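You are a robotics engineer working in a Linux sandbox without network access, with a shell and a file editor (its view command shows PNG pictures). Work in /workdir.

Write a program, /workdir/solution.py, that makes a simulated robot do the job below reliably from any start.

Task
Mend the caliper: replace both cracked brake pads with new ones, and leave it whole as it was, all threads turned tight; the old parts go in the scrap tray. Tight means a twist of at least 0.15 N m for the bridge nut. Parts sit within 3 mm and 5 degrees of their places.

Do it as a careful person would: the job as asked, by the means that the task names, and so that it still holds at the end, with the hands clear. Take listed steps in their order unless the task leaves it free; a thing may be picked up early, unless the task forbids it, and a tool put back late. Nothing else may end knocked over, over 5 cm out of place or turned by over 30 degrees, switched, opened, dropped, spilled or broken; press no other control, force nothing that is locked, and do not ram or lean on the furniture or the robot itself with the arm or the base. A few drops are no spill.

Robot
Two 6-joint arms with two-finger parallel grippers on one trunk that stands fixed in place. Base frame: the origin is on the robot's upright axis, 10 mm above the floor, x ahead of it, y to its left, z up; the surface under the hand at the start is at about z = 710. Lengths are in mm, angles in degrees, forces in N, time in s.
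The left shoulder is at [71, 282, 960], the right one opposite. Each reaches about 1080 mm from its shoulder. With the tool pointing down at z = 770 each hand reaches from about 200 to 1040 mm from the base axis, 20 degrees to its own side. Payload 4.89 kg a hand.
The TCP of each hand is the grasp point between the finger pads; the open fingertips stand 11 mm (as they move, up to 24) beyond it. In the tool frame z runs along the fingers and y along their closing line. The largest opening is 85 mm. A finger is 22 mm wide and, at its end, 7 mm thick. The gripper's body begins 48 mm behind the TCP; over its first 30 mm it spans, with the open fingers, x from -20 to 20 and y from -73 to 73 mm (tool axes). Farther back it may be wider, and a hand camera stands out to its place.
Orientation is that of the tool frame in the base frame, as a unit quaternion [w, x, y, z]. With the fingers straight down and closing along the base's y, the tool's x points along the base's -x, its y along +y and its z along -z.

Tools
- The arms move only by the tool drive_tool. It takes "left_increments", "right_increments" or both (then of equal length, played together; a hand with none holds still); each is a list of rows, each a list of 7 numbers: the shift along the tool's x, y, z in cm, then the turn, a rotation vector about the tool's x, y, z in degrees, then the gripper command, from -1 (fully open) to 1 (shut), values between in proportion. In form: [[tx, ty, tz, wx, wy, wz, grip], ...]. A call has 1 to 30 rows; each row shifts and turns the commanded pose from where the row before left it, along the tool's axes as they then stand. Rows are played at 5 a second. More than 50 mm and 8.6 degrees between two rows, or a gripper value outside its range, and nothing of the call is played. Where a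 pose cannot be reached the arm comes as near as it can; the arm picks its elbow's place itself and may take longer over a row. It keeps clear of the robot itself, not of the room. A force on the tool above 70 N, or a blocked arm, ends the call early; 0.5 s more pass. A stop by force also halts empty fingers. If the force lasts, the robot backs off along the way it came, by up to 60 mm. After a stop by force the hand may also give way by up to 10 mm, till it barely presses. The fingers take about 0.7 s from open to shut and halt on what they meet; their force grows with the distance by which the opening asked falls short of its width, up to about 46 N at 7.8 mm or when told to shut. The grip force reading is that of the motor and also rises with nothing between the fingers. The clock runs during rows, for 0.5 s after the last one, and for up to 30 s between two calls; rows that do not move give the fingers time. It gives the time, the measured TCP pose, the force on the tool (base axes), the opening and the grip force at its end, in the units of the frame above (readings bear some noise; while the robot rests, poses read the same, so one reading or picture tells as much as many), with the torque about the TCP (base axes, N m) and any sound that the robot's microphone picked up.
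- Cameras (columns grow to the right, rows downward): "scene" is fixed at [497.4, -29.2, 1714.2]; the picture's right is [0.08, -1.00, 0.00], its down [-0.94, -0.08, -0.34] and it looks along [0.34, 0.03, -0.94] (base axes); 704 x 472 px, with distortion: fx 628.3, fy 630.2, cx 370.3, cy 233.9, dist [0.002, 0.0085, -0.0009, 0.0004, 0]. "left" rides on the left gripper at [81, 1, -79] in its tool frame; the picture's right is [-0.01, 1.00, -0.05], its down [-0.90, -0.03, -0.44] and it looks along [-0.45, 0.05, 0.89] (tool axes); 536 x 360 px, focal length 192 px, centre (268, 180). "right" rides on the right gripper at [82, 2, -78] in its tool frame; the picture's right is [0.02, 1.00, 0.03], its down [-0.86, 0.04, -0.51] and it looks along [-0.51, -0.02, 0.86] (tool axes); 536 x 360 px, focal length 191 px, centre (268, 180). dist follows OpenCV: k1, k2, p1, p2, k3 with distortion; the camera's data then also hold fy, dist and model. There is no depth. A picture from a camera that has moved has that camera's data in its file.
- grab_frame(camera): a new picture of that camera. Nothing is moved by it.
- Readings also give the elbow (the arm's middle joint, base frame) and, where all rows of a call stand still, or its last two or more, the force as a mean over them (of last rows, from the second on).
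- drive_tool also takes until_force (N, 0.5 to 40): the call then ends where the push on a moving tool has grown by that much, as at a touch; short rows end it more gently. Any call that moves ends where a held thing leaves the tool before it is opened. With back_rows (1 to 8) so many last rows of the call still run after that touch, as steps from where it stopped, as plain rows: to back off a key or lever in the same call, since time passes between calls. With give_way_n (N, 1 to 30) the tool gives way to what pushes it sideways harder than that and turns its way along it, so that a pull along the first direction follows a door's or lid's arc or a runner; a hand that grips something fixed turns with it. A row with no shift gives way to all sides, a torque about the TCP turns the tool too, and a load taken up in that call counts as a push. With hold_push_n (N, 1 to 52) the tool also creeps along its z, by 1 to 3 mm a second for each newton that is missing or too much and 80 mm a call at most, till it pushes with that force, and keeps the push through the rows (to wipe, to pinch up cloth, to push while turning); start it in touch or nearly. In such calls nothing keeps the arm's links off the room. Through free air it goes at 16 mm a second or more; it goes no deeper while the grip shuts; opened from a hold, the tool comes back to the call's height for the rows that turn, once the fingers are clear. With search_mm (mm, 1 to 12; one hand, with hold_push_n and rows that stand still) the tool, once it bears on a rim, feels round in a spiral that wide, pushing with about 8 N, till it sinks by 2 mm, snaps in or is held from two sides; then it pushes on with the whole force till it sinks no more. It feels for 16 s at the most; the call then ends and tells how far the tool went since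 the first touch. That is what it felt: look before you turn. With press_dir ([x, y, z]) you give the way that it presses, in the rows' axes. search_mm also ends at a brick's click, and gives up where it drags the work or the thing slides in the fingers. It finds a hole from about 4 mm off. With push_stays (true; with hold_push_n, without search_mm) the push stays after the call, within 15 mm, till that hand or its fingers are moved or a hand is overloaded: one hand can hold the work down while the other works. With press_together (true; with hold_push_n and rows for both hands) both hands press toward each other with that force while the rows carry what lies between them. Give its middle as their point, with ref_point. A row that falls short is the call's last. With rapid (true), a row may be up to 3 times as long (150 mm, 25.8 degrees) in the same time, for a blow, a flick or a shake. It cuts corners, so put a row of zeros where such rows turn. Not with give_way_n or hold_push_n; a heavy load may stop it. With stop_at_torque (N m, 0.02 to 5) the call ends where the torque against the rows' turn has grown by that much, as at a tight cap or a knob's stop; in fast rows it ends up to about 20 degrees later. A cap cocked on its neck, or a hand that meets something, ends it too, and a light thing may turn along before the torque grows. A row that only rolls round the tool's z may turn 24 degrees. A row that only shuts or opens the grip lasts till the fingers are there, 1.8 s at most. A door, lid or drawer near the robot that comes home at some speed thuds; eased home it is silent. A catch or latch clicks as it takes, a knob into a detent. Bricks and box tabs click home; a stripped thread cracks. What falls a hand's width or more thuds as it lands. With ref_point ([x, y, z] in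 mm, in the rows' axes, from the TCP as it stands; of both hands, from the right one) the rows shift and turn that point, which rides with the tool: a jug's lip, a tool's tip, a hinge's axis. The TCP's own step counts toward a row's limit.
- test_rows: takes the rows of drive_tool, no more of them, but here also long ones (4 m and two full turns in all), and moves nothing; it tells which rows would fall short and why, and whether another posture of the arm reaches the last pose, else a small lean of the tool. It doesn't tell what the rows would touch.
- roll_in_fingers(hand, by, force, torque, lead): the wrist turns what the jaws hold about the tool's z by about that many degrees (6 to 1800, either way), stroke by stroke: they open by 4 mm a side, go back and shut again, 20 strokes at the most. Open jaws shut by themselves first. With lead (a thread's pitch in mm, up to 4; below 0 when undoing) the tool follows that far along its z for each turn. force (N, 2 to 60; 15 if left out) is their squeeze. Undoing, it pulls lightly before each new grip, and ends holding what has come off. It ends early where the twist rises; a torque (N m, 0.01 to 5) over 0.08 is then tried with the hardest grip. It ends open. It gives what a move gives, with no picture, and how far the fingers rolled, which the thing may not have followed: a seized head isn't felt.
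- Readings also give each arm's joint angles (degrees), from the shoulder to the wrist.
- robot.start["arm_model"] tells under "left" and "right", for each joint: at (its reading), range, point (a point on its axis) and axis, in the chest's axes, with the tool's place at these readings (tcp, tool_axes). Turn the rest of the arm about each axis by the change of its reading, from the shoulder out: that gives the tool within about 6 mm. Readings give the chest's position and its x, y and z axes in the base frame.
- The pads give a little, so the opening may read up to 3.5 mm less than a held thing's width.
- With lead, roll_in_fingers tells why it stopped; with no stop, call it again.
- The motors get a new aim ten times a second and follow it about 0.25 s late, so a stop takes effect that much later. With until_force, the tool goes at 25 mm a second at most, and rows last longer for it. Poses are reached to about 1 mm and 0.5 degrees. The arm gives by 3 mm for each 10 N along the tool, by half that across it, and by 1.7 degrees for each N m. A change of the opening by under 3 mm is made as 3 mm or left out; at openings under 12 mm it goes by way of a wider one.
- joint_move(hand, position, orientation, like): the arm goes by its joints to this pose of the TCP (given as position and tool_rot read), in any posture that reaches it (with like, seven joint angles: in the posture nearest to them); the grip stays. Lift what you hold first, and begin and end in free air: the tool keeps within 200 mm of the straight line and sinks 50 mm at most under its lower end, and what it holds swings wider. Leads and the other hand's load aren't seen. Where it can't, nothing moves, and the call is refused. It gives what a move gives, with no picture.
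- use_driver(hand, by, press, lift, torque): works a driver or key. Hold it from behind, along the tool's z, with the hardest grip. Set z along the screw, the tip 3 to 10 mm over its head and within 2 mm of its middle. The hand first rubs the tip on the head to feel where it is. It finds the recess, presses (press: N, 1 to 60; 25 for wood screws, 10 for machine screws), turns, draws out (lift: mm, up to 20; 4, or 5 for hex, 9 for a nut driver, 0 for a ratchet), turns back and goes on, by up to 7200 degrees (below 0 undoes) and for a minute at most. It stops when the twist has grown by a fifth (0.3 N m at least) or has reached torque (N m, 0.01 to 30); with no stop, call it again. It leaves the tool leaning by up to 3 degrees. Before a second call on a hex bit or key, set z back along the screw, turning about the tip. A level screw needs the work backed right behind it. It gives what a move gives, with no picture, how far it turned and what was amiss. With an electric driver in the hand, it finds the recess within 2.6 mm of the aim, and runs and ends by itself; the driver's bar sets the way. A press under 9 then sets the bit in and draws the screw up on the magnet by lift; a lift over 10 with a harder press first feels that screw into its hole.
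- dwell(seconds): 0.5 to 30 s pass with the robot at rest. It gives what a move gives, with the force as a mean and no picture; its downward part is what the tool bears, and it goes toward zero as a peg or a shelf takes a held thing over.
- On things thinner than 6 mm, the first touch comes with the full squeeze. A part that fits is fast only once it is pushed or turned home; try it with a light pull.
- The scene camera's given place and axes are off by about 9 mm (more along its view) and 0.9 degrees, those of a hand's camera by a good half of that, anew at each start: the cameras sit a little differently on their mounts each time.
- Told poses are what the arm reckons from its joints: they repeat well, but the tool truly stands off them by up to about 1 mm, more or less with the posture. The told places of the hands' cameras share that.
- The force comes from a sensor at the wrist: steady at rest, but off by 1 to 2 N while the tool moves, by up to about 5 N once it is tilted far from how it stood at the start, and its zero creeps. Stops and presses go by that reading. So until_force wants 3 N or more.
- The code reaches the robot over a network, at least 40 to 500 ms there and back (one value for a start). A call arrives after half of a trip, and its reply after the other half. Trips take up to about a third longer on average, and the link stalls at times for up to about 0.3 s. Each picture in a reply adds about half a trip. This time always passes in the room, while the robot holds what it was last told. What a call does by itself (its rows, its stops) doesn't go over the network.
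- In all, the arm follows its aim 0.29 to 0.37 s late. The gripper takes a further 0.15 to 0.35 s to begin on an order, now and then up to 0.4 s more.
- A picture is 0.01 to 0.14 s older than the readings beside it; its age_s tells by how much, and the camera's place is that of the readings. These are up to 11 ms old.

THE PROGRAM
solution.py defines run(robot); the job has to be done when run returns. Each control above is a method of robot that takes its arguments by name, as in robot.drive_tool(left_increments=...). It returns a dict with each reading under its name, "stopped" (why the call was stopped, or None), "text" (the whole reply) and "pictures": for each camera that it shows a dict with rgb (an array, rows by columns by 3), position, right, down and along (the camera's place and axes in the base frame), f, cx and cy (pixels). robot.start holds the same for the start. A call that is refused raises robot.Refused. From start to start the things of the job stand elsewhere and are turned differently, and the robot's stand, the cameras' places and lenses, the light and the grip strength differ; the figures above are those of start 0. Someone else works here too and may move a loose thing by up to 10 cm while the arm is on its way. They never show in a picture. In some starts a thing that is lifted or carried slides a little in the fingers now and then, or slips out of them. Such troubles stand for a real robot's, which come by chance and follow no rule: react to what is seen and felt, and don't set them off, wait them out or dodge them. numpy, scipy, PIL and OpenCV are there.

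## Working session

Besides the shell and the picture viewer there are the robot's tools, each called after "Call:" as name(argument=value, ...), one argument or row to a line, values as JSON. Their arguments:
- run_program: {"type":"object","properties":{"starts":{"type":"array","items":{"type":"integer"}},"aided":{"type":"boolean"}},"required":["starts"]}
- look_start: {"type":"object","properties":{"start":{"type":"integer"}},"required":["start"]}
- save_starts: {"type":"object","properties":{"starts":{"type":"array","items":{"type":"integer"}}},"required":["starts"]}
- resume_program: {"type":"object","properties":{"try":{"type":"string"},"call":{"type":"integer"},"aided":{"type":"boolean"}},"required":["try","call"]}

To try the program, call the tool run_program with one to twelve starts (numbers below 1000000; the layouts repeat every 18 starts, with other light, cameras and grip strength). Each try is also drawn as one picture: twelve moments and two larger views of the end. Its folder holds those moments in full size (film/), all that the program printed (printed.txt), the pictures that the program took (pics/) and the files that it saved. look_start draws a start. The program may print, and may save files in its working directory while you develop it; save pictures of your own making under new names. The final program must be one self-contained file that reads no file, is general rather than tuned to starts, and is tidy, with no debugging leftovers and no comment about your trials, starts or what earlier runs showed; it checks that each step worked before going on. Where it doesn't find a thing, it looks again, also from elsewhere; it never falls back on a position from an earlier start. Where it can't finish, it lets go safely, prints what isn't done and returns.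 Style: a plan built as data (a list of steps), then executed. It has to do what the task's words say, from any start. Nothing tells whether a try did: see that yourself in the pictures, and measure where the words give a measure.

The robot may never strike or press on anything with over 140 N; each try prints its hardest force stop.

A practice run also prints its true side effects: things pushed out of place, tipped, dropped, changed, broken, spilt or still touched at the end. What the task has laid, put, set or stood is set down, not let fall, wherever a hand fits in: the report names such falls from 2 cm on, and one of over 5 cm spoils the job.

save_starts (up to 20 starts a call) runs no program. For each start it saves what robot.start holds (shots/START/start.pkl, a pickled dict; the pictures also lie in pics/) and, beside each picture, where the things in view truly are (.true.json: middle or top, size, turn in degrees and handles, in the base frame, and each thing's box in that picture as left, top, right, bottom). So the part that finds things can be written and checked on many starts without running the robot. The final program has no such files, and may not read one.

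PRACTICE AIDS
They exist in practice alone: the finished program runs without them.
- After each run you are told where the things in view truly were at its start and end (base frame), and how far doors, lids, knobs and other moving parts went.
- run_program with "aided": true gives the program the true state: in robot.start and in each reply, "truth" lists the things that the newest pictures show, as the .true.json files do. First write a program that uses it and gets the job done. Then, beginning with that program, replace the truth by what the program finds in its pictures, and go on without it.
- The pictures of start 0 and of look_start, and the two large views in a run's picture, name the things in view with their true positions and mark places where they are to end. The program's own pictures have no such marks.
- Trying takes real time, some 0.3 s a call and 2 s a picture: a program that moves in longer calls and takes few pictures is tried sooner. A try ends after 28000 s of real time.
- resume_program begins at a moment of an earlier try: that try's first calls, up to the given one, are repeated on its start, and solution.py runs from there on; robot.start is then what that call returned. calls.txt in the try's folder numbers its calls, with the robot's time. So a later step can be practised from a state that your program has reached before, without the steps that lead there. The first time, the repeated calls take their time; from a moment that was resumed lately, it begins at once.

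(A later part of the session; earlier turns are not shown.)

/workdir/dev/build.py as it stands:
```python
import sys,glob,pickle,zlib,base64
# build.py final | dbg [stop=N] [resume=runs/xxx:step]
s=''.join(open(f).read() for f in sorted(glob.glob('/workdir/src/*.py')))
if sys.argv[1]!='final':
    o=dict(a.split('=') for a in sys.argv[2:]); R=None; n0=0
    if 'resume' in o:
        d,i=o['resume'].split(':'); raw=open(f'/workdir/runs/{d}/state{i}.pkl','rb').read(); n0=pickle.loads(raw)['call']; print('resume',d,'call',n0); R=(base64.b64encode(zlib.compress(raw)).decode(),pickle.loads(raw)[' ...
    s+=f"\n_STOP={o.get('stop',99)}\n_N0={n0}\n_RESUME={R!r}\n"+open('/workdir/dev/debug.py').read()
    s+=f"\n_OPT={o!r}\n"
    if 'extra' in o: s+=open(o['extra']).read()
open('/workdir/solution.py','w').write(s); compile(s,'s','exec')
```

```bash
cd /workdir && python dev/build.py dbg && cat dev/debug.py | head -150 && cat dev/ev.sh dev/lg.sh && df -h /workdir | tail -1 && du -sh runs
```

```text
# ---- development wrapper (not part of the final program) ----
import pickle, time, sys, traceback
np.set_printoptions(suppress=True, precision=2, linewidth=220)
class _R:
    def __init__(s, r): s.r=r; s.start=r.start; s.Refused=r.Refused; s.n=_N0; s.truth=None; s.clock=r.start.get('clock',0)
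    def drive_tool(s, **k):
        s.n+=1; r=s.r.drive_tool(**k); h='left' if 'left_increments' in k else 'right'; rows=np.array(k[h+'_increments']); s.clock=r['clock']
        _L(f"  #{s.n} t{r['clock']:.0f} {h[0]} n{len(rows)} d{(rows[:,:3].sum(0)*10).round(1)} wz{rows[:,5].sum():.0f} g{(1-rows[-1,6])*42.5:.0f}", {a:b for a,b in k.items() if 'incr' not in a} or '', 'p',r[h+'_position'],'F',r[h+'_ft_force'],'Mz',r[h+'_moment'][2],'w',r[h+'_width'],r[h+'_finger_force'], (r['stopped'] or '')[:130], *[l for l in r['text'].split('\n') if not l.startswith(('left','right','chest','clock','stopped'))])
        return r
    def grab_frame(s, **k):
        s.n+=1; r=s.r.grab_frame(**k); s.truth=r.get('truth'); s.pic=s.n; return r
    def __getattr__(s, a):
        def f(**k): s.n+=1; r=getattr(s.r,a)(**k); _L('  #',s.n,a,r.get('stopped')); return r
        return f
_log=open('log.txt','w')
def _L(*a): print(*a,file=_log,flush=True)
_TN={'nut':'bridge nut','bridge':'caliper bridge','spring':'pad spring','old pad':'cracked brake pad','new pad':'new brake pad','caliper':'brake caliper','tray':'scrap tray','rack':'pad rack'}
def _err(th):
    if not _r.truth or th.body is None: return ''
    n=[v for k,v in _TN.items() if th.name.endswith(k)][0]; T=[t for t in _r.truth if t['name']==n and 'centre' in t]
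    if not T: return 'unseen'
    t=min(T,key=lambda t:length(th.body.middle-t['centre'])); e=th.body.middle-t['centre']
    return f"err {e.round(1)} yaw {wrapped(yaw_of(th.body.pose)-t['yaw']-30*('nut' in n),th.kind.symmetry):.1f} tilt {tilt_of(th.body.pose):.1f}/{t['tilt']}"+(' BAD' if length(e)>4 else '')
_scores=[]; _fi=Fit.__init__
def _fit(s,*a,**k): _fi(s,*a,**k); _scores.append(round(float(s.score),2))
Fit.__init__=_fit
_m=Bench.match; _k=[0]
def _B(b): return None if b is None else ([n for n in ('CALIPER','NUT','BRIDGE','SPRING','PAD','RACK','TRAY') if globals()[n] is b.shape][0],b.pose,b.size)
def _match(s,th,guesses,views,freedom,**k):
    guesses=list(guesses); _scores.clear(); _k[0]+=1; t=time.process_time()
    rec=dict(name=th.name,spot=sys._getframe(1).f_locals.get('spot'),guesses=[_B(g) for g in guesses],views=[v.id for v in views],freedom=freedom,k=k,things={n:_B(x.body) for n,x in s.things.items()},truth=_r.truth)
    ok=_m(s,th,guesses,views,freedom,**k); rec.update(ok=ok,result=_B(th.body),caller=sys._getframe(1).f_code.co_name); pickle.dump(rec,open(f'm{_k[0]}.pkl','wb'))
    _L(f"  m{_k[0]} {rec['caller'].replace('<genexpr>','')} {th.name} v{rec['views']} {'ok' if ok else 'NO'} {_scores[:16]}",between(guesses[0].pose,th.body.pose).round(1) if ok else '',_err(th),f'{time.process_time()-t:.1f}s'); return ok
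Bench.match=_match
_vo=Hand.view_of; _ids={}; _pi=Hand.picture
def _pic(s): p=_pi(s); p['id']=_r.n; return p
def _view(s,p):
    v=_vo(s,p); v.id=p['id']; pickle.dump(dict(picture={k:p[k] for k in('rgb','f','cx','cy')},pose=v.pose,tool=v.screens[0].pose,w=float(s.read('width')),palette=v.palette),open(f'v{v.id}.pkl','wb')); return v
Hand.view_of=_view; Hand.picture=_pic
_cal=Job.calibrate
def _c(s,*a):
    _scores.clear()
    try: return _cal(s,*a)
    finally: _L('  cal',s.hand.name,_scores,twist(s.hand.mount_error),s.bench.caliper.body.size[0],_err(s.bench.caliper))
Job.calibrate=_c
_pfs=Job.part_from_spring
def _p(s,b):
    _scores.clear()
    try: return _pfs(s,b)
    finally: _L('  cling',_scores)
Job.part_from_spring=_p
def _state(job):
    b=job.bench
    return dict(hands=[{k:v for k,v in h.__dict__.items() if k not in('robot','last_picture')} for h in job.hands],hand=job.hands.index(job.hand),job={k:v for k,v in job.__dict__.items() if k not in('hands','hand','bench','held','grasp','first_grasp')},
      bench={k:v for k,v in b.__dict__.items() if k not in('things','caliper','rack','tray')},things={n:(_B(t.body),t.support and t.support.name) for n,t in b.things.items()})
def _restore(job,S):
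    for h,d in zip(job.hands,S['hands']): h.__dict__.update(d)
    job.hand=job.hands[S['hand']]; job.__dict__.update(S['job']); job.bench.__dict__.update(S['bench'])
    for n,(b,sup) in S['things'].items(): t=job.bench.things[n]; t.body=b and Body(globals()[b[0]],b[1],b[2]); t.support=sup and job.bench.things[sup]
_ex=execute; _print=print
def print(*a,**k):
    if 'file' in k: return _print(*a,**k)
    _print('>>',*a,f'[#{_r.n} t{_r.clock:.0f}]',file=_log,flush=True)
    if a[0] not in [p[0] for p in PLAN]: _print(f'{_cur[0]}#{_r.n}','SLIP' if 'left the tool' in a[0] else a[0].strip()[:30 if 'Not done' in a[0] else 110])
_cur=[0]
_rec=Job.recover
def _recover(job,*a):
    if not job.holding(): pickle.dump(dict(_state(job),call=_r.n,step=_cur[0]),open(f'stateR{_r.n}.pkl','wb'))
    return _rec(job,*a)
Job.recover=_recover
_bg=Job.best_grip
def _best_grip(job,part,pose,goals,*a):
    r=_bg(job,part,pose,goals,*a)
    if sys._getframe(1).f_code.co_name=='take' and r and (r[1].cost or tilt_of(pose@r[1].tool@DOWN)>1 or tilt_of(pose)>1): _L(f"  grip {r[0].name} w{r[1].width:.0f} c{r[1].cost:.0f} lean {tilt_of(pose@r[1].tool@DOWN):.0f} effort {job.effort(r[0],part,pose,r[1]):.0f} roll {tilt_of(pose):.0f}->{tilt_of(job.best_goal(r[0],part,r[1],goals)[1]):.0f}")
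    return r
Job.best_grip=_best_grip
def execute(job,step):
    i=_cur[0]=PLAN.index(step)
    if _RESUME:
        if i<_RESUME[1]: return True
        if i==_RESUME[1] and not _ids: 
            _ids[0]=1; S=pickle.loads(__import__('zlib').decompress(__import__('base64').b64decode(_RESUME[0]))); _restore(job,S)
            if 'step' in S: attempt(job.recover,job.bench.things[step[2]])
    if i>=_STOP: return True
    pickle.dump(dict(_state(job),call=_r.n),open(f'state{i}.pkl','wb'))
    return _ex(job,step)
_run=run
def run(robot):
    global _r
    _r=_R(robot)
    try: _run(_r)
    except Exception: _L(traceback.format_exc()); _print(traceback.format_exc()[-120:])
#!/bin/bash
# ev.sh 029/1 [from to]: events (troubles, hunts, grips, bad matches)
dev/lg.sh $1 ${2:-0} ${3:-9999} 400 | grep -E "^>> (the|DROP|no )| hunt |^ grip|ok.*BAD" | sed -E 's/v\[[0-9,]*\] //; s/(\[[0-9.]+(,[0-9.]+){4})[0-9.,]*\]/\1]/; s/\] \[[-0-9. ]*\] err/] err/; s/ [0-9.]+s$//; s/ t[0-9]+\]/]/' | cut -c1-130
#!/bin/bash
# lg.sh 017/28 from to : log lines between call numbers
d=runs/${1/\//_start}
awk -v a=$2 -v b=$3 '{ if (match($0,/^  #[0-9]+/)) n=substr($0,4,RLENGTH-3)+0; if (n>=a && n<=b) print }' /workdir/$d/log.txt | sed "s/  */ /g; s/\[ /[/g; s/ \]/]/g; s/, /,/g; s/'until_force': /uf/; s/'stop_at_torque': /st/; s/-0\. /0 /g; s/\. / /g; s/\.\]/]/g; s/d\[0 0 -\?0\] //; s/ wz-\?0 / /; s/ 0\.[0-9]s$//" | cut -c1-${4:-170}
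/dev/vda        252G  4.5G   77G   6% /
3.0G	runs
```

Call:
run_program(
  starts=[36,38,41,43,45,46,47,48,49,50,51,53],
  aided=true,
)

```text
start 36: the program ran to its end; ended at 982 s after 455 calls; force stops 0; side effects: none; picture: runs/030_start36/film.png
truly, at the start (base frame, mm): new brake pad middle [869.0, 220.0, 750.0], turned -74.0 degrees; new brake pad middle [840.0, 320.0, 750.0], turned -74.0 degrees; pad spring middle [823.0, 26.0, 781.0], turned -85.0 degrees; caliper bridge middle [823.0, 26.0, 790.0], turned -85.0 degrees; bridge nut middle [818.0, 89.0, 793.0], turned -85.0 degrees; bridge nut middle [829.0, -37.0, 793.0], turned -85.0 degrees; cracked brake pad middle [842.0, 28.0, 761.0], turned -85.0 degrees; cracked brake pad middle [805.0, 25.0, 761.0], turned 95.0 degrees; scrap tray top [749.0, -273.0, 714.0], turned -109.0 degrees; scrap tray middle [749.0, -273.0, 727.0], turned -109.0 degrees; socket wrench middle [913.0, -163.0, 770.0], turned -39.0 degrees; wrench stand middle [913.0, -163.0, 722.0], turned -39.0 degrees; brake caliper middle [823.0, 26.0, 756.0], turned -85.0 degrees
truly, at the end (base frame, mm): new brake pad middle [843.0, 29.0, 761.0], turned -85.0 degrees; new brake pad middle [805.0, 25.0, 761.0], turned 95.0 degrees; pad spring middle [823.0, 27.0, 781.0], turned -85.0 degrees; caliper bridge middle [824.0, 26.0, 790.0], turned -85.0 degrees; bridge nut middle [818.0, 90.0, 793.0], turned 148.0 degrees; bridge nut middle [829.0, -36.0, 793.0], turned 87.0 degrees; cracked brake pad middle [763.0, -220.0, 722.0], turned -21.0 degrees; cracked brake pad middle [740.0, -299.0, 722.0], turned -20.0 degrees; scrap tray top [749.0, -275.0, 714.0], turned -109.0 degrees
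15#455 The caliper is mended.

start 38: the program ran to its end; ended at 1163 s after 496 calls; force stops 0; side effects: none; picture: runs/030_start38/film.png
truly, at the start (base frame, mm): new brake pad middle [806.0, 131.0, 752.0], turned 91.0 degrees; new brake pad middle [804.0, 239.0, 752.0], turned 91.0 degrees; pad spring middle [804.0, -60.0, 783.0], turned -90.0 degrees; caliper bridge middle [804.0, -60.0, 793.0], turned -90.0 degrees; bridge nut middle [804.0, 6.0, 796.0], turned -90.0 degrees; bridge nut middle [804.0, -125.0, 796.0], turned -90.0 degrees; cracked brake pad middle [824.0, -60.0, 763.0], turned -90.0 degrees; cracked brake pad middle [785.0, -60.0, 763.0], turned 90.0 degrees; scrap tray top [742.0, -376.0, 714.0], turned -98.0 degrees; pad rack middle [805.0, 185.0, 722.0], turned -89.0 degrees; brake caliper middle [804.0, -60.0, 757.0], turned -90.0 degrees; scrap tray middle [742.0, -376.0, 728.0], turned -98.0 degrees; socket wrench middle [878.0, -290.0, 772.0], turned -102.0 degrees
truly, at the end (base frame, mm): new brake pad middle [823.0, -60.0, 763.0], turned -90.0 degrees; new brake pad middle [785.0, -59.0, 763.0], turned 90.0 degrees; pad spring middle [804.0, -60.0, 783.0], turned -91.0 degrees; caliper bridge middle [805.0, -59.0, 793.0], turned -90.0 degrees; bridge nut middle [805.0, 6.0, 796.0], turned -12.0 degrees; bridge nut middle [804.0, -125.0, 796.0], turned -6.0 degrees; cracked brake pad middle [733.0, -436.0, 723.0], turned 172.0 degrees; cracked brake pad middle [750.0, -318.0, 723.0], turned -8.0 degrees; scrap tray top [742.0, -376.0, 714.0], turned -98.0 degrees; scrap tray middle [742.0, -376.0, 728.0], turned -98.0 degrees
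9#300 the fingers have not caught the spring
15#496 The caliper is mended.

start 41: the program ran to its end; ended at 1212 s after 531 calls; force stops 0; side effects: none; picture: runs/030_start41/film.png
truly, at the start (base frame, mm): new brake pad middle [762.0, 95.0, 757.0], turned -122.0 degrees; new brake pad middle [820.0, 186.0, 757.0], turned -122.0 degrees; pad spring middle [814.0, -173.0, 788.0], turned -97.0 degrees; caliper bridge middle [814.0, -173.0, 798.0], turned -97.0 degrees; bridge nut middle [822.0, -107.0, 801.0], turned -97.0 degrees; bridge nut middle [807.0, -238.0, 801.0], turned -97.0 degrees; cracked brake pad middle [834.0, -175.0, 768.0], turned -97.0 degrees; cracked brake pad middle [795.0, -170.0, 768.0], turned 83.0 degrees; scrap tray top [700.0, -485.0, 719.0], turned -86.0 degrees; scrap tray middle [700.0, -485.0, 732.0], turned -86.0 degrees; pad rack middle [791.0, 140.0, 727.0], turned -122.0 degrees
truly, at the end (base frame, mm): new brake pad middle [834.0, -175.0, 768.0], turned -95.0 degrees; new brake pad middle [795.0, -171.0, 768.0], turned 83.0 degrees; pad spring middle [814.0, -172.0, 788.0], turned -96.0 degrees; caliper bridge middle [814.0, -172.0, 798.0], turned -97.0 degrees; bridge nut middle [822.0, -108.0, 801.0], turned -51.0 degrees; bridge nut middle [807.0, -238.0, 801.0], turned -45.0 degrees; cracked brake pad middle [704.0, -538.0, 727.0], turned -175.0 degrees; cracked brake pad middle [696.0, -433.0, 727.0], turned 5.0 degrees; scrap tray top [700.0, -485.0, 719.0], turned -86.0 degrees; scrap tray middle [700.0, -485.0, 732.0], turned -86.0 degrees
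7#319 the far new pad does not sit in its place
15#531 The caliper is mended.

start 43: the program ran to its end; ended at 1024 s after 458 calls; force stops 0; side effects: none; picture: runs/030_start43/film.png
truly, at the start (base frame, mm): new brake pad middle [680.0, 312.0, 768.0], turned 100.0 degrees; new brake pad middle [662.0, 419.0, 768.0], turned 100.0 degrees; pad spring middle [831.0, 147.0, 800.0], turned -90.0 degrees; caliper bridge middle [831.0, 147.0, 809.0], turned -90.0 degrees; bridge nut middle [831.0, 213.0, 812.0], turned -90.0 degrees; bridge nut middle [831.0, 81.0, 812.0], turned -90.0 degrees; cracked brake pad middle [851.0, 147.0, 779.0], turned -90.0 degrees; cracked brake pad middle [812.0, 147.0, 779.0], turned 90.0 degrees; scrap tray top [763.0, -173.0, 730.0], turned -92.0 degrees; pad rack middle [670.0, 367.0, 738.0], turned -80.0 degrees; scrap tray middle [763.0, -173.0, 743.0], turned -92.0 degrees; socket wrench middle [905.0, -62.0, 788.0], turned -117.0 degrees; brake caliper middle [831.0, 147.0, 774.0], turned -90.0 degrees; wrench stand middle [905.0, -62.0, 738.0], turned -117.0 degrees
truly, at the end (base frame, mm): new brake pad middle [851.0, 147.0, 779.0], turned -90.0 degrees; new brake pad middle [813.0, 146.0, 779.0], turned 90.0 degrees; pad spring middle [832.0, 147.0, 800.0], turned -90.0 degrees; caliper bridge middle [832.0, 147.0, 809.0], turned -90.0 degrees; bridge nut middle [832.0, 213.0, 812.0], turned 137.0 degrees; bridge nut middle [832.0, 81.0, 812.0], turned 136.0 degrees; cracked brake pad middle [758.0, -219.0, 738.0], turned 176.0 degrees; cracked brake pad middle [761.0, -139.0, 738.0], turned 178.0 degrees; scrap tray top [763.0, -172.0, 730.0], turned -92.0 degrees; pad rack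 middle [670.0, 367.0, 738.0], turned -80.0 degrees
15#458 The caliper is mended.

start 45: the program ran to its end; ended at 1274 s after 548 calls; force stops 0; side effects: none; picture: runs/030_start45/film.png
truly, at the start (base frame, mm): new brake pad middle [768.0, 381.0, 756.0], turned -106.0 degrees; new brake pad middle [798.0, 487.0, 756.0], turned -106.0 degrees; pad spring middle [800.0, 70.0, 788.0], turned -82.0 degrees; caliper bridge middle [800.0, 70.0, 798.0], turned -82.0 degrees; bridge nut middle [791.0, 136.0, 801.0], turned -82.0 degrees; bridge nut middle [809.0, 3.0, 801.0], turned -82.0 degrees; cracked brake pad middle [819.0, 72.0, 767.0], turned -82.0 degrees; cracked brake pad middle [780.0, 67.0, 767.0], turned 98.0 degrees; scrap tray top [768.0, -273.0, 717.0], turned -78.0 degrees; scrap tray middle [768.0, -273.0, 731.0], turned -78.0 degrees; pad rack middle [783.0, 434.0, 725.0], turned -106.0 degrees; socket wrench middle [894.0, -134.0, 776.0], turned -68.0 degrees; brake caliper middle [800.0, 70.0, 762.0], turned -82.0 degrees; wrench stand middle [894.0, -134.0, 725.0], turned -68.0 degrees
truly, at the end (base frame, mm): new brake pad middle [818.0, 72.0, 767.0], turned -82.0 degrees; new brake pad middle [779.0, 67.0, 767.0], turned 97.0 degrees; pad spring middle [799.0, 68.0, 788.0], turned -82.0 degrees; caliper bridge middle [799.0, 69.0, 798.0], turned -82.0 degrees; bridge nut middle [790.0, 136.0, 801.0], turned -36.0 degrees; bridge nut middle [808.0, 2.0, 801.0], turned -95.0 degrees; cracked brake pad middle [779.0, -319.0, 726.0], turned -168.0 degrees; cracked brake pad middle [761.0, -241.0, 726.0], turned -167.0 degrees; scrap tray top [767.0, -268.0, 717.0], turned -78.0 degrees; pad rack middle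 [783.0, 434.0, 725.0], turned -106.0 degrees
8#351 the near new pad does not go down into its place
15#548 The caliper is mended.

start 46: the program ran to its end; ended at 1197 s after 549 calls; force stops 0; side effects: none; picture: runs/030_start46/film.png
truly, at the start (base frame, mm): new brake pad middle [707.0, 383.0, 767.0], turned -54.0 degrees; new brake pad middle [644.0, 469.0, 767.0], turned -54.0 degrees; pad spring middle [784.0, 177.0, 798.0], turned -97.0 degrees; caliper bridge middle [784.0, 177.0, 807.0], turned -97.0 degrees; bridge nut middle [791.0, 241.0, 810.0], turned -97.0 degrees; bridge nut middle [776.0, 113.0, 810.0], turned -97.0 degrees; cracked brake pad middle [803.0, 175.0, 778.0], turned -97.0 degrees; cracked brake pad middle [764.0, 180.0, 778.0], turned 83.0 degrees; scrap tray top [799.0, -186.0, 730.0], turned -95.0 degrees; socket wrench middle [826.0, -5.0, 787.0], turned -66.0 degrees; scrap tray middle [799.0, -186.0, 744.0], turned -95.0 degrees; pad rack middle [676.0, 426.0, 737.0], turned -54.0 degrees; wrench stand middle [826.0, -5.0, 738.0], turned -66.0 degrees; brake caliper middle [784.0, 177.0, 772.0], turned -97.0 degrees
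truly, at the end (base frame, mm): new brake pad middle [803.0, 175.0, 778.0], turned -97.0 degrees; new brake pad middle [764.0, 180.0, 778.0], turned 83.0 degrees; pad spring middle [784.0, 177.0, 798.0], turned -97.0 degrees; caliper bridge middle [784.0, 178.0, 807.0], turned -97.0 degrees; bridge nut middle [792.0, 241.0, 810.0], turned -68.0 degrees; bridge nut middle [776.0, 113.0, 810.0], turned -73.0 degrees; cracked brake pad middle [803.0, -131.0, 738.0], turned -5.0 degrees; cracked brake pad middle [796.0, -233.0, 738.0], turned 175.0 degrees; scrap tray top [799.0, -186.0, 730.0], turned -95.0 degrees; pad rack middle [676.0, 426.0, 737.0], turned -54.0 degrees
8#357 the near new pad does not go down into its place
8#387 the near new pad slipped from the fingers
15#549 The caliper is mended.

start 47: the program ran to its end; ended at 1175 s after 514 calls; force stops 0; side effects: none; picture: runs/030_start47/film.png
truly, at the start (base frame, mm): new brake pad middle [841.0, 312.0, 766.0], turned -33.0 degrees; new brake pad middle [753.0, 370.0, 766.0], turned -33.0 degrees; pad spring middle [801.0, 23.0, 797.0], turned -79.0 degrees; caliper bridge middle [801.0, 23.0, 806.0], turned -79.0 degrees; bridge nut middle [788.0, 86.0, 809.0], turned -79.0 degrees; bridge nut middle [814.0, -39.0, 809.0], turned -79.0 degrees; cracked brake pad middle [820.0, 27.0, 777.0], turned -79.0 degrees; cracked brake pad middle [782.0, 20.0, 777.0], turned 101.0 degrees; scrap tray top [757.0, -306.0, 729.0], turned -104.0 degrees; pad rack middle [797.0, 341.0, 737.0], turned -33.0 degrees; scrap tray middle [757.0, -306.0, 743.0], turned -104.0 degrees; socket wrench middle [893.0, -168.0, 786.0], turned -53.0 degrees; brake caliper middle [801.0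, 23.0, 772.0], turned -79.0 degrees
truly, at the end (base frame, mm): new brake pad middle [819.0, 26.0, 777.0], turned -79.0 degrees; new brake pad middle [782.0, 20.0, 777.0], turned 101.0 degrees; pad spring middle [800.0, 22.0, 797.0], turned -79.0 degrees; caliper bridge middle [800.0, 23.0, 806.0], turned -79.0 degrees; bridge nut middle [789.0, 85.0, 809.0], turned 50.0 degrees; bridge nut middle [813.0, -40.0, 809.0], turned -12.0 degrees; cracked brake pad middle [745.0, -355.0, 737.0], turned 166.0 degrees; cracked brake pad middle [768.0, -255.0, 737.0], turned -14.0 degrees; scrap tray top [757.0, -306.0, 729.0], turned -104.0 degrees
2#160 SLIP
6#258 the far old pad is not seen in the tray
7#277 the far new pad slipped from the fingers
8#335 the near new pad does not sit in its place
15#514 The caliper is mended.

start 48: the program ran to its end; ended at 1033 s after 435 calls; force stops 0; side effects: none; picture: runs/030_start48/film.png
truly, at the start (base frame, mm): new brake pad middle [635.0, 253.0, 754.0], turned 95.0 degrees; new brake pad middle [624.0, 366.0, 754.0], turned 95.0 degrees; pad spring middle [773.0, -12.0, 787.0], turned -81.0 degrees; caliper bridge middle [773.0, -12.0, 797.0], turned -81.0 degrees; bridge nut middle [763.0, 56.0, 800.0], turned -81.0 degrees; bridge nut middle [783.0, -80.0, 800.0], turned -81.0 degrees; cracked brake pad middle [793.0, -9.0, 766.0], turned -81.0 degrees; cracked brake pad middle [753.0, -15.0, 766.0], turned 99.0 degrees; scrap tray top [685.0, -351.0, 714.0], turned -83.0 degrees; pad rack middle [629.0, 309.0, 722.0], turned -85.0 degrees; scrap tray middle [685.0, -351.0, 728.0], turned -83.0 degrees; socket wrench middle [868.0, -289.0, 775.0], turned -124.0 degrees; brake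 caliper middle [773.0, -12.0, 760.0], turned -81.0 degrees; wrench stand middle [868.0, -289.0, 723.0], turned -124.0 degrees
truly, at the end (base frame, mm): new brake pad middle [793.0, -9.0, 766.0], turned -82.0 degrees; new brake pad middle [754.0, -16.0, 766.0], turned 99.0 degrees; pad spring middle [774.0, -12.0, 787.0], turned -82.0 degrees; caliper bridge middle [774.0, -12.0, 796.0], turned -81.0 degrees; bridge nut middle [763.0, 56.0, 800.0], turned -110.0 degrees; bridge nut middle [783.0, -80.0, 800.0], turned -173.0 degrees; cracked brake pad middle [694.0, -403.0, 723.0], turned -173.0 degrees; cracked brake pad middle [683.0, -323.0, 723.0], turned -172.0 degrees; scrap tray top [685.0, -347.0, 714.0], turned -83.0 degrees; scrap tray middle [685.0, -347.0, 728.0], turned -83.0 degrees; pad rack middle [629.0, 309.0, 722.0], turned -85.0 degrees
15#435 The caliper is mended.

start 49: the program ran to its end; ended at 1135 s after 457 calls; force stops 0; side effects: none; picture: runs/030_start49/film.png
truly, at the start (base frame, mm): new brake pad middle [643.0, 455.0, 755.0], turned 119.0 degrees; new brake pad middle [588.0, 553.0, 755.0], turned 119.0 degrees; pad spring middle [714.0, 147.0, 788.0], turned -81.0 degrees; caliper bridge middle [714.0, 147.0, 798.0], turned -81.0 degrees; bridge nut middle [703.0, 214.0, 801.0], turned -81.0 degrees; bridge nut middle [725.0, 79.0, 801.0], turned -81.0 degrees; cracked brake pad middle [734.0, 150.0, 767.0], turned -81.0 degrees; cracked brake pad middle [694.0, 143.0, 767.0], turned 99.0 degrees; scrap tray top [710.0, -171.0, 716.0], turned -79.0 degrees; pad rack middle [615.0, 502.0, 724.0], turned -61.0 degrees; scrap tray middle [710.0, -171.0, 731.0], turned -79.0 degrees;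 brake caliper middle [714.0, 147.0, 761.0], turned -81.0 degrees; socket wrench middle [912.0, 15.0, 776.0], turned -129.0 degrees; leaflet middle [909.0, 306.0, 842.0], turned -81.0 degrees
truly, at the end (base frame, mm): new brake pad middle [735.0, 150.0, 767.0], turned -81.0 degrees; new brake pad middle [695.0, 144.0, 767.0], turned 99.0 degrees; pad spring middle [715.0, 147.0, 788.0], turned -81.0 degrees; caliper bridge middle [716.0, 147.0, 798.0], turned -81.0 degrees; bridge nut middle [704.0, 215.0, 801.0], turned 63.0 degrees; bridge nut middle [726.0, 80.0, 801.0], turned 172.0 degrees; cracked brake pad middle [722.0, -221.0, 725.0], turned -168.0 degrees; cracked brake pad middle [703.0, -126.0, 725.0], turned -169.0 degrees; scrap tray top [710.0, -169.0, 716.0], turned -79.0 degrees; pad rack middle [615.0, 502.0, 724.0], turned -61.0 degrees
7#255 the far new pad does not sit in its place
8#304 the near new pad does not sit in its place
15#457 The caliper is mended.

start 50: the program ran to its end; ended at 997 s after 447 calls; force stops 0; side effects: none; picture: runs/030_start50/film.png
truly, at the start (base frame, mm): new brake pad middle [767.0, 377.0, 760.0], turned 102.0 degrees; new brake pad middle [745.0, 482.0, 760.0], turned 102.0 degrees; pad spring middle [695.0, 160.0, 792.0], turned -96.0 degrees; caliper bridge middle [695.0, 160.0, 801.0], turned -96.0 degrees; bridge nut middle [702.0, 225.0, 804.0], turned -96.0 degrees; bridge nut middle [688.0, 95.0, 804.0], turned -96.0 degrees; cracked brake pad middle [714.0, 158.0, 771.0], turned -96.0 degrees; cracked brake pad middle [676.0, 162.0, 771.0], turned 84.0 degrees; scrap tray top [669.0, -170.0, 723.0], turned -88.0 degrees; scrap tray middle [669.0, -170.0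, 736.0], turned -88.0 degrees; pad rack middle [755.0, 431.0, 730.0], turned -78.0 degrees; brake caliper middle [695.0, 160.0, 766.0], turned -96.0 degrees; socket wrench middle [896.0, -81.0, 780.0], turned -31.0 degrees; wrench stand middle [896.0, -81.0, 731.0], turned -31.0 degrees
truly, at the end (base frame, mm): new brake pad middle [715.0, 158.0, 771.0], turned -96.0 degrees; new brake pad middle [677.0, 163.0, 771.0], turned 83.0 degrees; pad spring middle [696.0, 160.0, 792.0], turned -96.0 degrees; caliper bridge middle [695.0, 160.0, 801.0], turned -96.0 degrees; bridge nut middle [703.0, 225.0, 804.0], turned -108.0 degrees; bridge nut middle [689.0, 96.0, 804.0], turned -116.0 degrees; cracked brake pad middle [672.0, -226.0, 731.0], turned -178.0 degrees; cracked brake pad middle [669.0, -134.0, 731.0], turned -177.0 degrees; scrap tray top [669.0, -170.0, 723.0], turned -88.0 degrees; pad rack middle [755.0, 431.0, 730.0], turned -78.0 degrees
15#447 The caliper is mended.

start 51: the program ran to its end; ended at 946 s after 393 calls; force stops 0; side effects: none; picture: runs/030_start51/film.png
truly, at the start (base frame, mm): new brake pad middle [678.0, 467.0, 759.0], turned -88.0 degrees; new brake pad middle [675.0, 572.0, 759.0], turned -88.0 degrees; pad spring middle [848.0, 187.0, 790.0], turned -77.0 degrees; caliper bridge middle [848.0, 187.0, 799.0], turned -77.0 degrees; bridge nut middle [834.0, 249.0, 802.0], turned -77.0 degrees; bridge nut middle [862.0, 125.0, 802.0], turned -77.0 degrees; cracked brake pad middle [866.0, 191.0, 770.0], turned -77.0 degrees; cracked brake pad middle [829.0, 183.0, 770.0], turned 103.0 degrees; scrap tray top [816.0, -104.0, 723.0], turned -69.0 degrees; scrap tray middle [816.0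, -104.0, 738.0], turned -69.0 degrees; pad rack middle [676.0, 520.0, 730.0], turned -88.0 degrees
truly, at the end (base frame, mm): new brake pad middle [866.0, 191.0, 770.0], turned -77.0 degrees; new brake pad middle [829.0, 183.0, 770.0], turned 103.0 degrees; pad spring middle [840.0, 421.0, 725.0], turned -77.0 degrees; caliper bridge middle [700.0, 199.0, 732.0], turned -77.0 degrees; bridge nut middle [781.0, 341.0, 724.0], turned 42.0 degrees; bridge nut middle [741.0, 40.0, 724.0], turned 43.0 degrees; cracked brake pad middle [836.0, -151.0, 731.0], turned -159.0 degrees; cracked brake pad middle [803.0, -71.0, 731.0], turned -158.0 degrees; scrap tray top [815.0, -99.0, 723.0], turned -69.0 degrees; pad rack middle [676.0, 520.0, 730.0], turned -88.0 degrees
0#45 the tray or the new pads are not found
8#330 the near new pad does not sit in its place
8#339 the near new pad is out of reach
8#349 the near new pad is out of reach
8#359 the near new pad is out of reach
8#369 the near new pad is out of reach
8#379 the near new pad is out of reach
8#389 the near new pad is out of reach
8#393 Not done: fit the near new pad

start 53: the program ran to its end; ended at 1532 s after 604 calls; force stops 0; side effects: none; picture: runs/030_start53/film.png
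truly, at the start (base frame, mm): new brake pad middle [665.0, 389.0, 765.0], turned -116.0 degrees; new brake pad middle [712.0, 487.0, 765.0], turned -116.0 degrees; pad spring middle [775.0, 102.0, 797.0], turned -79.0 degrees; caliper bridge middle [775.0, 102.0, 806.0], turned -79.0 degrees; bridge nut middle [763.0, 167.0, 810.0], turned -79.0 degrees; bridge nut middle [788.0, 37.0, 810.0], turned -79.0 degrees; cracked brake pad middle [795.0, 106.0, 777.0], turned -79.0 degrees; cracked brake pad middle [756.0, 98.0, 777.0], turned 101.0 degrees; scrap tray top [776.0, -240.0, 727.0], turned -98.0 degrees; pad rack middle [689.0, 438.0, 735.0], turned -116.0 degrees; brake caliper middle [775.0, 102.0, 771.0], turned -79.0 degrees; scrap tray middle [776.0, -240.0, 741.0], turned -98.0 degrees
truly, at the end (base frame, mm): new brake pad middle [795.0, 106.0, 777.0], turned -79.0 degrees; new brake pad middle [756.0, 98.0, 777.0], turned 101.0 degrees; pad spring middle [776.0, 102.0, 797.0], turned -79.0 degrees; caliper bridge middle [776.0, 102.0, 806.0], turned -79.0 degrees; bridge nut middle [763.0, 167.0, 810.0], turned -50.0 degrees; bridge nut middle [788.0, 37.0, 810.0], turned -113.0 degrees; cracked brake pad middle [771.0, -281.0, 736.0], turned 174.0 degrees; cracked brake pad middle [782.0, -203.0, 736.0], turned 173.0 degrees; scrap tray top [777.0, -234.0, 727.0], turned -98.0 degrees; pad rack middle [689.0, 438.0, 735.0], turned -115.0 degrees
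7#292 the far new pad is not seen from close by
7#342 the far new pad is not seen from close by
8#388 the near new pad slipped from the fingers
10#451 SLIP
15#604 The caliper is mended.
```

```bash
cd /workdir; cp -r src dev/src_030; for s in 51 49 41; do echo == $s; dev/ev.sh 030/$s; done; dev/lg.sh 030/51 322 340 | grep -v "^ #"; dev/lg.sh 030/51 30 90 | grep -v "^ #"
```

```text
== 51
>> the tray or the new pads are not found [#45]
 m14 search rack ok [0.97] err [0.5 -3 3] yaw 0.1 tilt 0.0/0 BAD
 m16 near new pad ok [0.48,0.94] err [-0.1 -3 3.3] yaw -0.0 tilt 0.2/0 BAD
 m72 near new pad ok [0.84] err [0.1 -3.9 2.5] yaw 0.3 tilt 0.2/0 BAD
>> the near new pad does not sit in its place [#330]
 m79 hunt near new pad ok [0.74,0.93,0.79,0.83,0.44] err [-7.2 -6.2 -19.1] yaw -0.3 tilt 156.2/0 BAD
>> the near new pad is out of reach [#339]
 m81 hunt near new pad ok [1.0,0.9,0.77,0.85,0.0] err [-7.4 -6.2 -19] yaw -0.4 tilt 156.2/0 BAD
>> the near new pad is out of reach [#349]
 m83 hunt near new pad ok [1.0,0.97,0.75,0.95,0.24] err [-7.5 -6.2 -19] yaw -0.4 tilt 156.2/0 BAD
>> the near new pad is out of reach [#359]
 m85 hunt near new pad ok [1.0,0.89,0.77,0.98,0.0] err [-7.2 -6.2 -19.1] yaw -0.4 tilt 156.2/0 BAD
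>> the near new pad is out of reach [#369]
 m87 hunt near new pad ok [1.0,0.87,0.77,0.87,0.0] err [-7.4 -6.2 -19.1] yaw -0.4 tilt 156.2/0 BAD
>> the near new pad is out of reach [#379]
 m89 hunt near new pad ok [0.97,0.91,0.74,0.91,0.28] err [-7.3 -6.2 -19.1] yaw -0.4 tilt 156.2/0 BAD
>> the near new pad is out of reach [#389]
== 49
 m53 check_grasp far new pad ok [0.8] err [-0.3 -0.3 4.1] yaw 0.0 tilt 0.9/0 BAD
>> the far new pad does not sit in its place [#255]
 m58 hunt far new pad ok [0.85,0.79,0.51,0.77,0.84] err [1.4 0 -0.7] yaw 0.1 tilt 1.2/0
 m65 check_grasp near new pad ok [0.8,0.8,0.85,0.91] err [0.3 -3.9 -3.3] yaw -0.4 tilt 1.0/0 BAD
 m67 check_grasp near new pad ok [0.81] err [0.5 -3.9 -3.4] yaw -0.1 tilt 0.3/1 BAD
 m70 check_grasp near new pad ok [0.86] err [0.7 -2.9 -3.3] yaw -0.5 tilt 0.9/1 BAD
 m71 check_grasp near new pad ok [0.88,0.94] err [0.7 -2.6 -4.1] yaw -0.2 tilt 2.9/1 BAD
>> the near new pad does not sit in its place [#304]
 m75 hunt near new pad ok [0.93,0.9,0.7,0.94,0.78] err [-1 -0.4 -0.6] yaw 0.1 tilt 2.0/0
== 41
 m1 search tray ok [0.95] err [-1.7 2 3.2] yaw 0.2 tilt 0.0/0 BAD
 m71 check_grasp far new pad ok [0.81,0.78,0.71,0.64,0.7] err [1 9.5 -5.6] yaw -0.5 tilt 18.5/4 BAD
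 m73 check_grasp far new pad ok [0.81] err [1.2 7.3 -9.1] yaw 0.1 tilt 0.0/14 BAD
 m74 check_grasp far new pad ok [0.82,0.82,0.83,0.83,0.83] err [0.5 -1.8 -12.9] yaw -0.5 tilt 11.2/14 BAD
>> the far new pad does not sit in its place [#319]
 m78 hunt far new pad ok [0.8,0.75,0.47,0.71,0.75] err [-0.3 0.2 -2.1] yaw -0.5 tilt 1.2/0
 grip right w5 c0 lean 20 effort 16 roll 0->0
 m74 check_grasp near new pad v[324] ok [0.81] [-1.3 0.5 -0.2 0.2 1.1 -0.2] err [-0.5 1.1 2.4] yaw -0.5 tilt 1.1/0
 m75 check_grasp near new pad v[324] ok [0.86,0.84,0.83,0.85,0.71,0.77,0.84,0.81,0.8,0.81,0.83,0.81,0.79,0.8,0.93] [-1.5 0.4 -2.6 0.2 -3 -0.1] err [0.1 -1.5 -0.1] yaw -0.
 m76 caliper v[324] ok [0.91] [-0.1 -0.1 -0.2 0 0 -0.1] err [-0.3 -0.7 -0.2] yaw -0.3 tilt 0.0/0
 m77 caliper v[330] ok [0.93] [0 0.2 0.4 0 0 0] err [-0.2 -0.7 0.1] yaw -0.3 tilt 0.0/0
 m78 near new pad v[330] ok [0.97] [2.5 0.4 0.1 0 0 -0.3] err [-0.6 1.5 3.3] yaw -0.6 tilt 0.0/0
>> the near new pad does not sit in its place [#330 t734]
 m79 hunt near new pad v[335,337,339] ok [0.74,0.93,0.79,0.83,0.44,0.0,0.62,0.46,0.53,0.51,0.75,0.39,1.0,0.37,0.48] [-6 -16.1 41.4 -156.2 -0.4 -0] err [-7.2 -6.2 -19.1] y
 m80 search near new pad v[335,337,339] NO [0.24,0.18,0.25,0.22,0.18,0.17,0.21,0.23,0.08,0.12,0.14,0.18] err [-7.2 -6.2 -19.1] yaw -0.3 tilt 156.2/0 BAD
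>> the near new pad is out of reach [#339 t754]
 cal left [0.97,0.97,0.94,0.93,0.95] [-1.66 -0.98 1.3 -0.11 -0.4 0.39] 0.9263290047497261 err [-0.2 -0.6 -0.3] yaw -0.3 tilt 0.0/0
 m1 search tray v[5,7,20,22] ok [0.89,0.41,0.27] [0.1 0.4 1.3 0 0 -0.2] err [1.4 1.1 2.8] yaw 0.0 tilt 0.0/0
 m2 search rack v[5,7,20,22] ok [0.88,0.47,0.62] [3.4 -3.1 -0.3 0 0 -0.8] err [1.7 -1.9 2.2] yaw -0.6 tilt 0.0/0
 m3 far new pad v[5,7,20,22] NO [0.67,0.9] err [1 -0.8 2.5] yaw 179.4 tilt 0.0/0
 m4 search far new pad v[5,7,20,22] NO [0.18,0.13,0.41,0.56,0.35,0.46,0.37,0.31,0.32,0.31] err [1 -0.8 2.5] yaw 179.4 tilt 0.0/0
 m5 search tray v[38,40,43,45] ok [0.92] [0.1 0.1 1.3 0 0 -0.1] err [1.3 1.2 2.9] yaw 0.1 tilt 0.0/0
 m6 search rack v[38,40,43,45] ok [0.94] [2.7 -1.2 0.1 0 0 0] err [0.8 -2.4 2.8] yaw 0.1 tilt 0.0/0
 m7 far new pad v[38,40,43,45] NO [0.57,0.96] err [0.7 -1.3 3.1] yaw -179.9 tilt 0.0/0
 m8 search far new pad v[38,40,43,45] NO [0.55,0.41,0.48,0.45,0.34,0.35,0.36,0.27,0.39,0.4] err [0.7 -1.3 3.1] yaw -179.9 tilt 0.0/0
>> the tray or the new pads are not found [#45 t110]
 cal right [0.98,0.81,0.93,0.92,0.98] [3.16 8.98 2.87 0.55 0.29 0.15] 0.9286525853889275 err [0.3 0.9 0] yaw -0.3 tilt 0.0/0
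 cal left [0.97,0.97,0.94,0.93,0.95] [-1.53 -1.06 1.4 -0.12 -0.45 0.34] 0.9253608595954047 err [-0.3 -0.8 -0.1] yaw -0.3 tilt 0.0/0
 m9 search tray v[50,52,65,67] ok [0.88,0.4] [0 0.4 1 0 0 -0.2] err [1.3 1.1 2.8] yaw 0.2 tilt 0.0/0
 m10 search rack v[50,52,65,67] ok [0.92] [3.4 -2.9 -0.4 0 0 -0.4] err [1.5 -2.4 2.5] yaw -0.3 tilt 0.0/0
 m11 far new pad v[50,52,65,67] NO [0.69,0.91] err [1 -1.2 2.8] yaw 179.7 tilt 0.0/0
 m12 search far new pad v[50,52,65,67] NO [0.12,0.11,0.33,0.32,0.46,0.43,0.43,0.54,0.32,0.36] err [1 -1.2 2.8] yaw 179.7 tilt 0.0/0
 m13 search tray v[83,85,88,90] ok [0.91] [0.1 0.1 1.4 0 0 -0.1] err [1.3 0.6 3.3] yaw 0.0 tilt 0.0/0
 m14 search rack v[83,85,88,90] ok [0.97] [3.3 -1.1 -0.1 0 0 -0.1] err [0.5 -3 3] yaw 0.1 tilt 0.0/0 BAD
 m15 far new pad v[83,85,88,90] ok [0.53,0.95] [0.6 -11.3 -0.1 0 0.5 179.9] err [0.8 -1.2 3.2] yaw 0.0 tilt 0.3/0
 m16 near new pad v[83,85,88,90] ok [0.48,0.94] [0.2 -11 0.1 0.2 -0.3 179.8] err [-0.1 -3 3.3] yaw -0.0 tilt 0.2/0 BAD
>> take off the left nut [#90 t226]
```

```bash
cd /workdir && for s in 47 45 46 53 38; do echo == $s; dev/ev.sh 030/$s; done; cat dev/rp.py dev/st.py dev/ed.py
```

```text
== 47
>> the right arm was stopped: stopped in row 28 (right hand): the held thing left the tool; the commanded pose is now the measured
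 m15 hunt right nut ok [0.43,0.26,0.28,0.88,0.91] err [0.8 -1.2 -1.3] yaw 1.2 tilt 178.9/0
 grip right w5 c0 lean 10 effort 24 roll 0->42
>> the far old pad is not seen in the tray [#258]
 m48 hunt far old pad ok [0.63,0.0,0.0,0.93,0.92] err [0.7 -1.4 -0.5] yaw 0.1 tilt 93.0/90
>> the far new pad slipped from the fingers [#277]
 m54 hunt far new pad ok [0.28,0.0,0.08,0.84,0.95] err [0 1 -2.1] yaw -0.4 tilt 0.6/0
 m68 check_grasp near new pad ok [0.92] err [-0.3 0.7 4] yaw 0.6 tilt 1.8/0 BAD
>> the near new pad does not sit in its place [#335]
 m78 hunt near new pad ok [0.78,0.98,0.66,0.98,0.81] err [-0.5 0.2 -0.5] yaw 0.2 tilt 0.3/0
== 45
 m43 check_grasp far old pad ok [0.71] err [-1.8 4.2 4.2] yaw -0.6 tilt 41.7/42 BAD
>> the near new pad does not go down into its place [#351]
 m88 check_grasp near new pad ok [0.93,0.93] err [-0.1 -2.6 -3.2] yaw 0.3 tilt 1.8/4 BAD
== 46
 grip left w5 c0 lean 10 effort 18 roll 0->42
 m37 lay_down near old pad ok [0.65,0.57,0.63,0.34] err [0.9 -4.8 -0.4] yaw -0.2 tilt 90.7/90 BAD
>> the near new pad does not go down into its place [#357]
>> the near new pad slipped from the fingers [#387]
 m93 hunt near new pad ok [0.26,1.0,0.74,0.58,0.54] err [-0.4 -0.2 -0.8] yaw -0.4 tilt 0.4/0
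== 53
 m16 check_grasp right nut ok [0.95,0.42,0.2,0.97] err [0.6 -1.6 -3.9] yaw -0.1 tilt 0.7/0 BAD
 grip left w5 c0 lean 10 effort 18 roll 0->42
 m54 hunt far new pad ok [0.89,0.38,0.45,0.9,0.89] err [0.6 -0.1 -2.1] yaw 0.4 tilt 1.3/0
 m60 hunt far new pad ok [0.9,0.33,0.46,0.9,0.54] err [0.8 -0.1 -2.2] yaw 0.5 tilt 1.3/0
 m66 hunt far new pad ok [0.91,0.36,0.46,0.92,0.48] err [0.6 -0.1 -2] yaw 0.5 tilt 1.4/0
 m72 hunt far new pad ok [0.88,0.35,0.42,0.89,0.89] err [0.6 -0.2 -2.1] yaw 0.5 tilt 1.3/0
>> the far new pad is not seen from close by [#292]
 m74 hunt far new pad ok [0.9,0.38,0.46,0.89,0.89] err [0.7 -0.2 -2.1] yaw 0.5 tilt 1.4/0
 m80 hunt far new pad ok [0.89,0.33,0.43,0.89,0.51] err [0.8 -0.1 -2.3] yaw 0.4 tilt 1.3/0
 m86 hunt far new pad ok [0.9,0.39,0.41,0.9,0.89] err [0.7 -0.2 -2] yaw 0.4 tilt 1.4/0
 m92 hunt far new pad ok [0.89,0.36,0.46,0.9,0.48] err [0.7 -0.1 -2.4] yaw 0.5 tilt 1.3/0
 m98 hunt far new pad ok [0.91,0.36,0.45,0.92,0.91] err [0.8 -0.2 -2.4] yaw 0.4 tilt 1.4/0
>> the far new pad is not seen from close by [#342]
 m100 hunt far new pad ok [0.9,0.41,0.4,0.9,0.48] err [0.7 -0.2 -2.2] yaw 0.5 tilt 1.3/0
 m106 hunt far new pad ok [0.89,0.35,0.44,0.89,0.38] err [0.8 -0.1 -2.3] yaw 0.5 tilt 1.3/0
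>> the near new pad slipped from the fingers [#388]
 m122 hunt near new pad ok [0.35,0.0,0.0,0.94,0.94] err [0.6 -0.3 -2.2] yaw -0.2 tilt 1.2/0
 m128 hunt near new pad ok [0.93,0.0,0.0,0.93,0.93] err [0.6 -0.3 -2.3] yaw -0.1 tilt 1.3/0
>> the left arm was stopped: stopped in row 8 (left hand): the held thing left the tool; the commanded pose is now the measured on
 m150 hunt bridge ok [0.26,0.47,0.33,0.95,0.74] err [0.1 0 -1.2] yaw -0.3 tilt 0.7/0
== 38
 grip left w5 c0 lean 10 effort 8 roll 1->0
>> the fingers have not caught the spring [#300]
 m66 hunt spring ok [0.0,0.29,0.36,0.98,0.98] err [1 0.4 0.5] yaw 0.0 tilt 0.4/0
 grip left w81 c11 lean 15 effort 26 roll 0->0
 m71 hunt spring ok [0.94,0.21,0.35,0.94,0.74] err [1.1 0.2 0.6] yaw 0.0 tilt 1.0/0
 grip left w81 c11 lean 15 effort 22 roll 0->0
exec(open('/workdir/dev/base.py').read())
def V(d,i):
    r=pickle.load(open(f'{d}/v{i}.pkl','rb')); v=View(r['picture'],r['pose'],[Body(gripper_shape(round(r['w'])),r['tool'])],r['palette']); v.id=i; v.tool=r['tool']; return v
def B(b): return b and Body(globals()[b[0]],b[1],b[2])
def rundir(x): return glob.glob(f'/workdir/runs/{x.replace("/","_start")}')[0]
def REC(d,k):
    r=pickle.load(open(f'{d}/m{k}.pkl','rb')); b=Bench()
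    for n,x in r['things'].items():
        if n in b.things: b.things[n].body=B(x)
    b.height=b.caliper.body.pose[2,3]; return r,b,b.things[r['name']],[V(d,i) for i in r['views']]
if __name__=='__main__' and sys.argv[0].endswith('rp.py'):
    # rp.py cols size 016/28:m5 016/28:v34 016/28:f5(full frame)
    ims=[]
    for a in sys.argv[3:]:
        x,ks=a.split(':'); d=rundir(x)
        for k in ks.split(','):
            if k[0]=='v': im=[draw(V(d,k[1:]),[],size=int(sys.argv[2]))]
            else: r,b,th,vs=REC(d,k[1:]); body=B(r['result'] if r['ok'] else r['guesses'][0]); im=[draw(v,[body],b.around(th,body),k=4,crop=k[0]=='m',size=int(sys.argv[2])) for v in vs]
            for i in im: cv2.putText(i,x+':'+k,(3,14),0,.5,(0,255,255))
            ims+=im
    sheet(ims,int(sys.argv[1]),'/workdir/dev/a.png')
exec(open('/workdir/dev/rp.py').read())
def JOB(x,i):
    S=pickle.load(open(f'{rundir(x)}/state{i}.pkl','rb')); job=Job.__new__(Job); job.hands=[Hand.__new__(Hand) for _ in (0,1)]; job.bench=Bench(); job.held=None
    for h,d in zip(job.hands,S['hands']): h.__dict__.update(d)
    job.hand=job.hands[S['hand']]; job.__dict__.update(S['job']); job.bench.__dict__.update(S['bench'])
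    for n,(b,sup) in S['things'].items(): t=job.bench.things[n]; t.body=B(b); t.support=sup and job.bench.things[sup]
    return job
def chartim(b):
    im=cv2.cvtColor(np.clip(b.room*2+(b.room>0)*60,0,255).astype(np.uint8),cv2.COLOR_GRAY2BGR)
    for P,c in [(t.body.wire,(0,160,0)) for t in b.things.values()]+[(b.clutter,(0,0,255))]:
        ij=((P-b.grid[0,0])[:,:2]/4).round().astype(int); im[ij[:,0],ij[:,1]]=c
    return im[::-1,::-1].copy()
_JOB=JOB
def JOB(x,i):
    job=_JOB(x,i); b=job.bench
    if b.skyline is None and b.room is not None: b.skyline=b.height+ndimage.maximum_filter(getattr(b,'unknown',b.room*0)*120.,7)
    return job
def plan(job,p,goals=None):
    b=job.bench; t=time.time(); goals=goals or b.parking_places(p,lambda pose:True); r=job.best_grip(p,p.body.pose,goals,True)
    if not r: return 'none %.0fs'%(time.time()-t)
    h,g=r; c,goal=job.best_goal(h,p,g,goals); T=p.body.pose@g.tool
    gap=min([b.clearance(x,p) for x in h.bodies(T,g.width)+h.bodies(T,g.opening)]+[h.bodies(T,g.width)[0].points[:,2].min()-b.height])
    return f"{h.name} w{g.width:.0f} cost{g.cost:.0f} gap {gap:.1f} pick lean {tilt_of(T@DOWN):.0f} put lean {tilt_of(goal@g.tool@DOWN):.0f} roll {tilt_of(goal):.0f} turn {h.roll(goal@g.tool)-h.roll(T):.0f} way {length((goal-p.body.pose)[:2,3]):.0f} {time.time()-t:.0f}s"
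import glob
def sub(a,b,n=1):
    fs=[f for f in glob.glob('/workdir/src/*.py') if a in open(f).read()]
    assert fs and sum(open(f).read().count(a) for f in fs)==n,(a[:70],fs)
    for f in fs: s=open(f).read(); open(f,'w').write(s.replace(a,b))
def span(a,z,b):
    """replace from a up to (not including) z"""
    f,=[f for f in glob.glob('/workdir/src/*.py') if a in open(f).read()]; s=open(f).read(); assert s.count(a)==1,a; i=s.index(a); j=s.index(z,i+1); open(f,'w').write(s[:i]+b+s[j:])
def fun(head,b):
    """replace the function that starts with head"""
    import re
    f,=[f for f in glob.glob('/workdir/src/*.py') if head in open(f).read()]; s=open(f).read(); assert s.count(head)==1,head
    i=s.rindex('\n',0,s.index(head))+1; ind=s.index(head)-i; m=re.compile(r'\n\n+(?= {0,%d}\S|\Z)'%ind).search(s,i); j=m.start() if m else len(s)
    open(f,'w').write(s[:i]+b.strip('\n')+s[j:] if b else s[:i].rstrip('\n')+s[j:])
```

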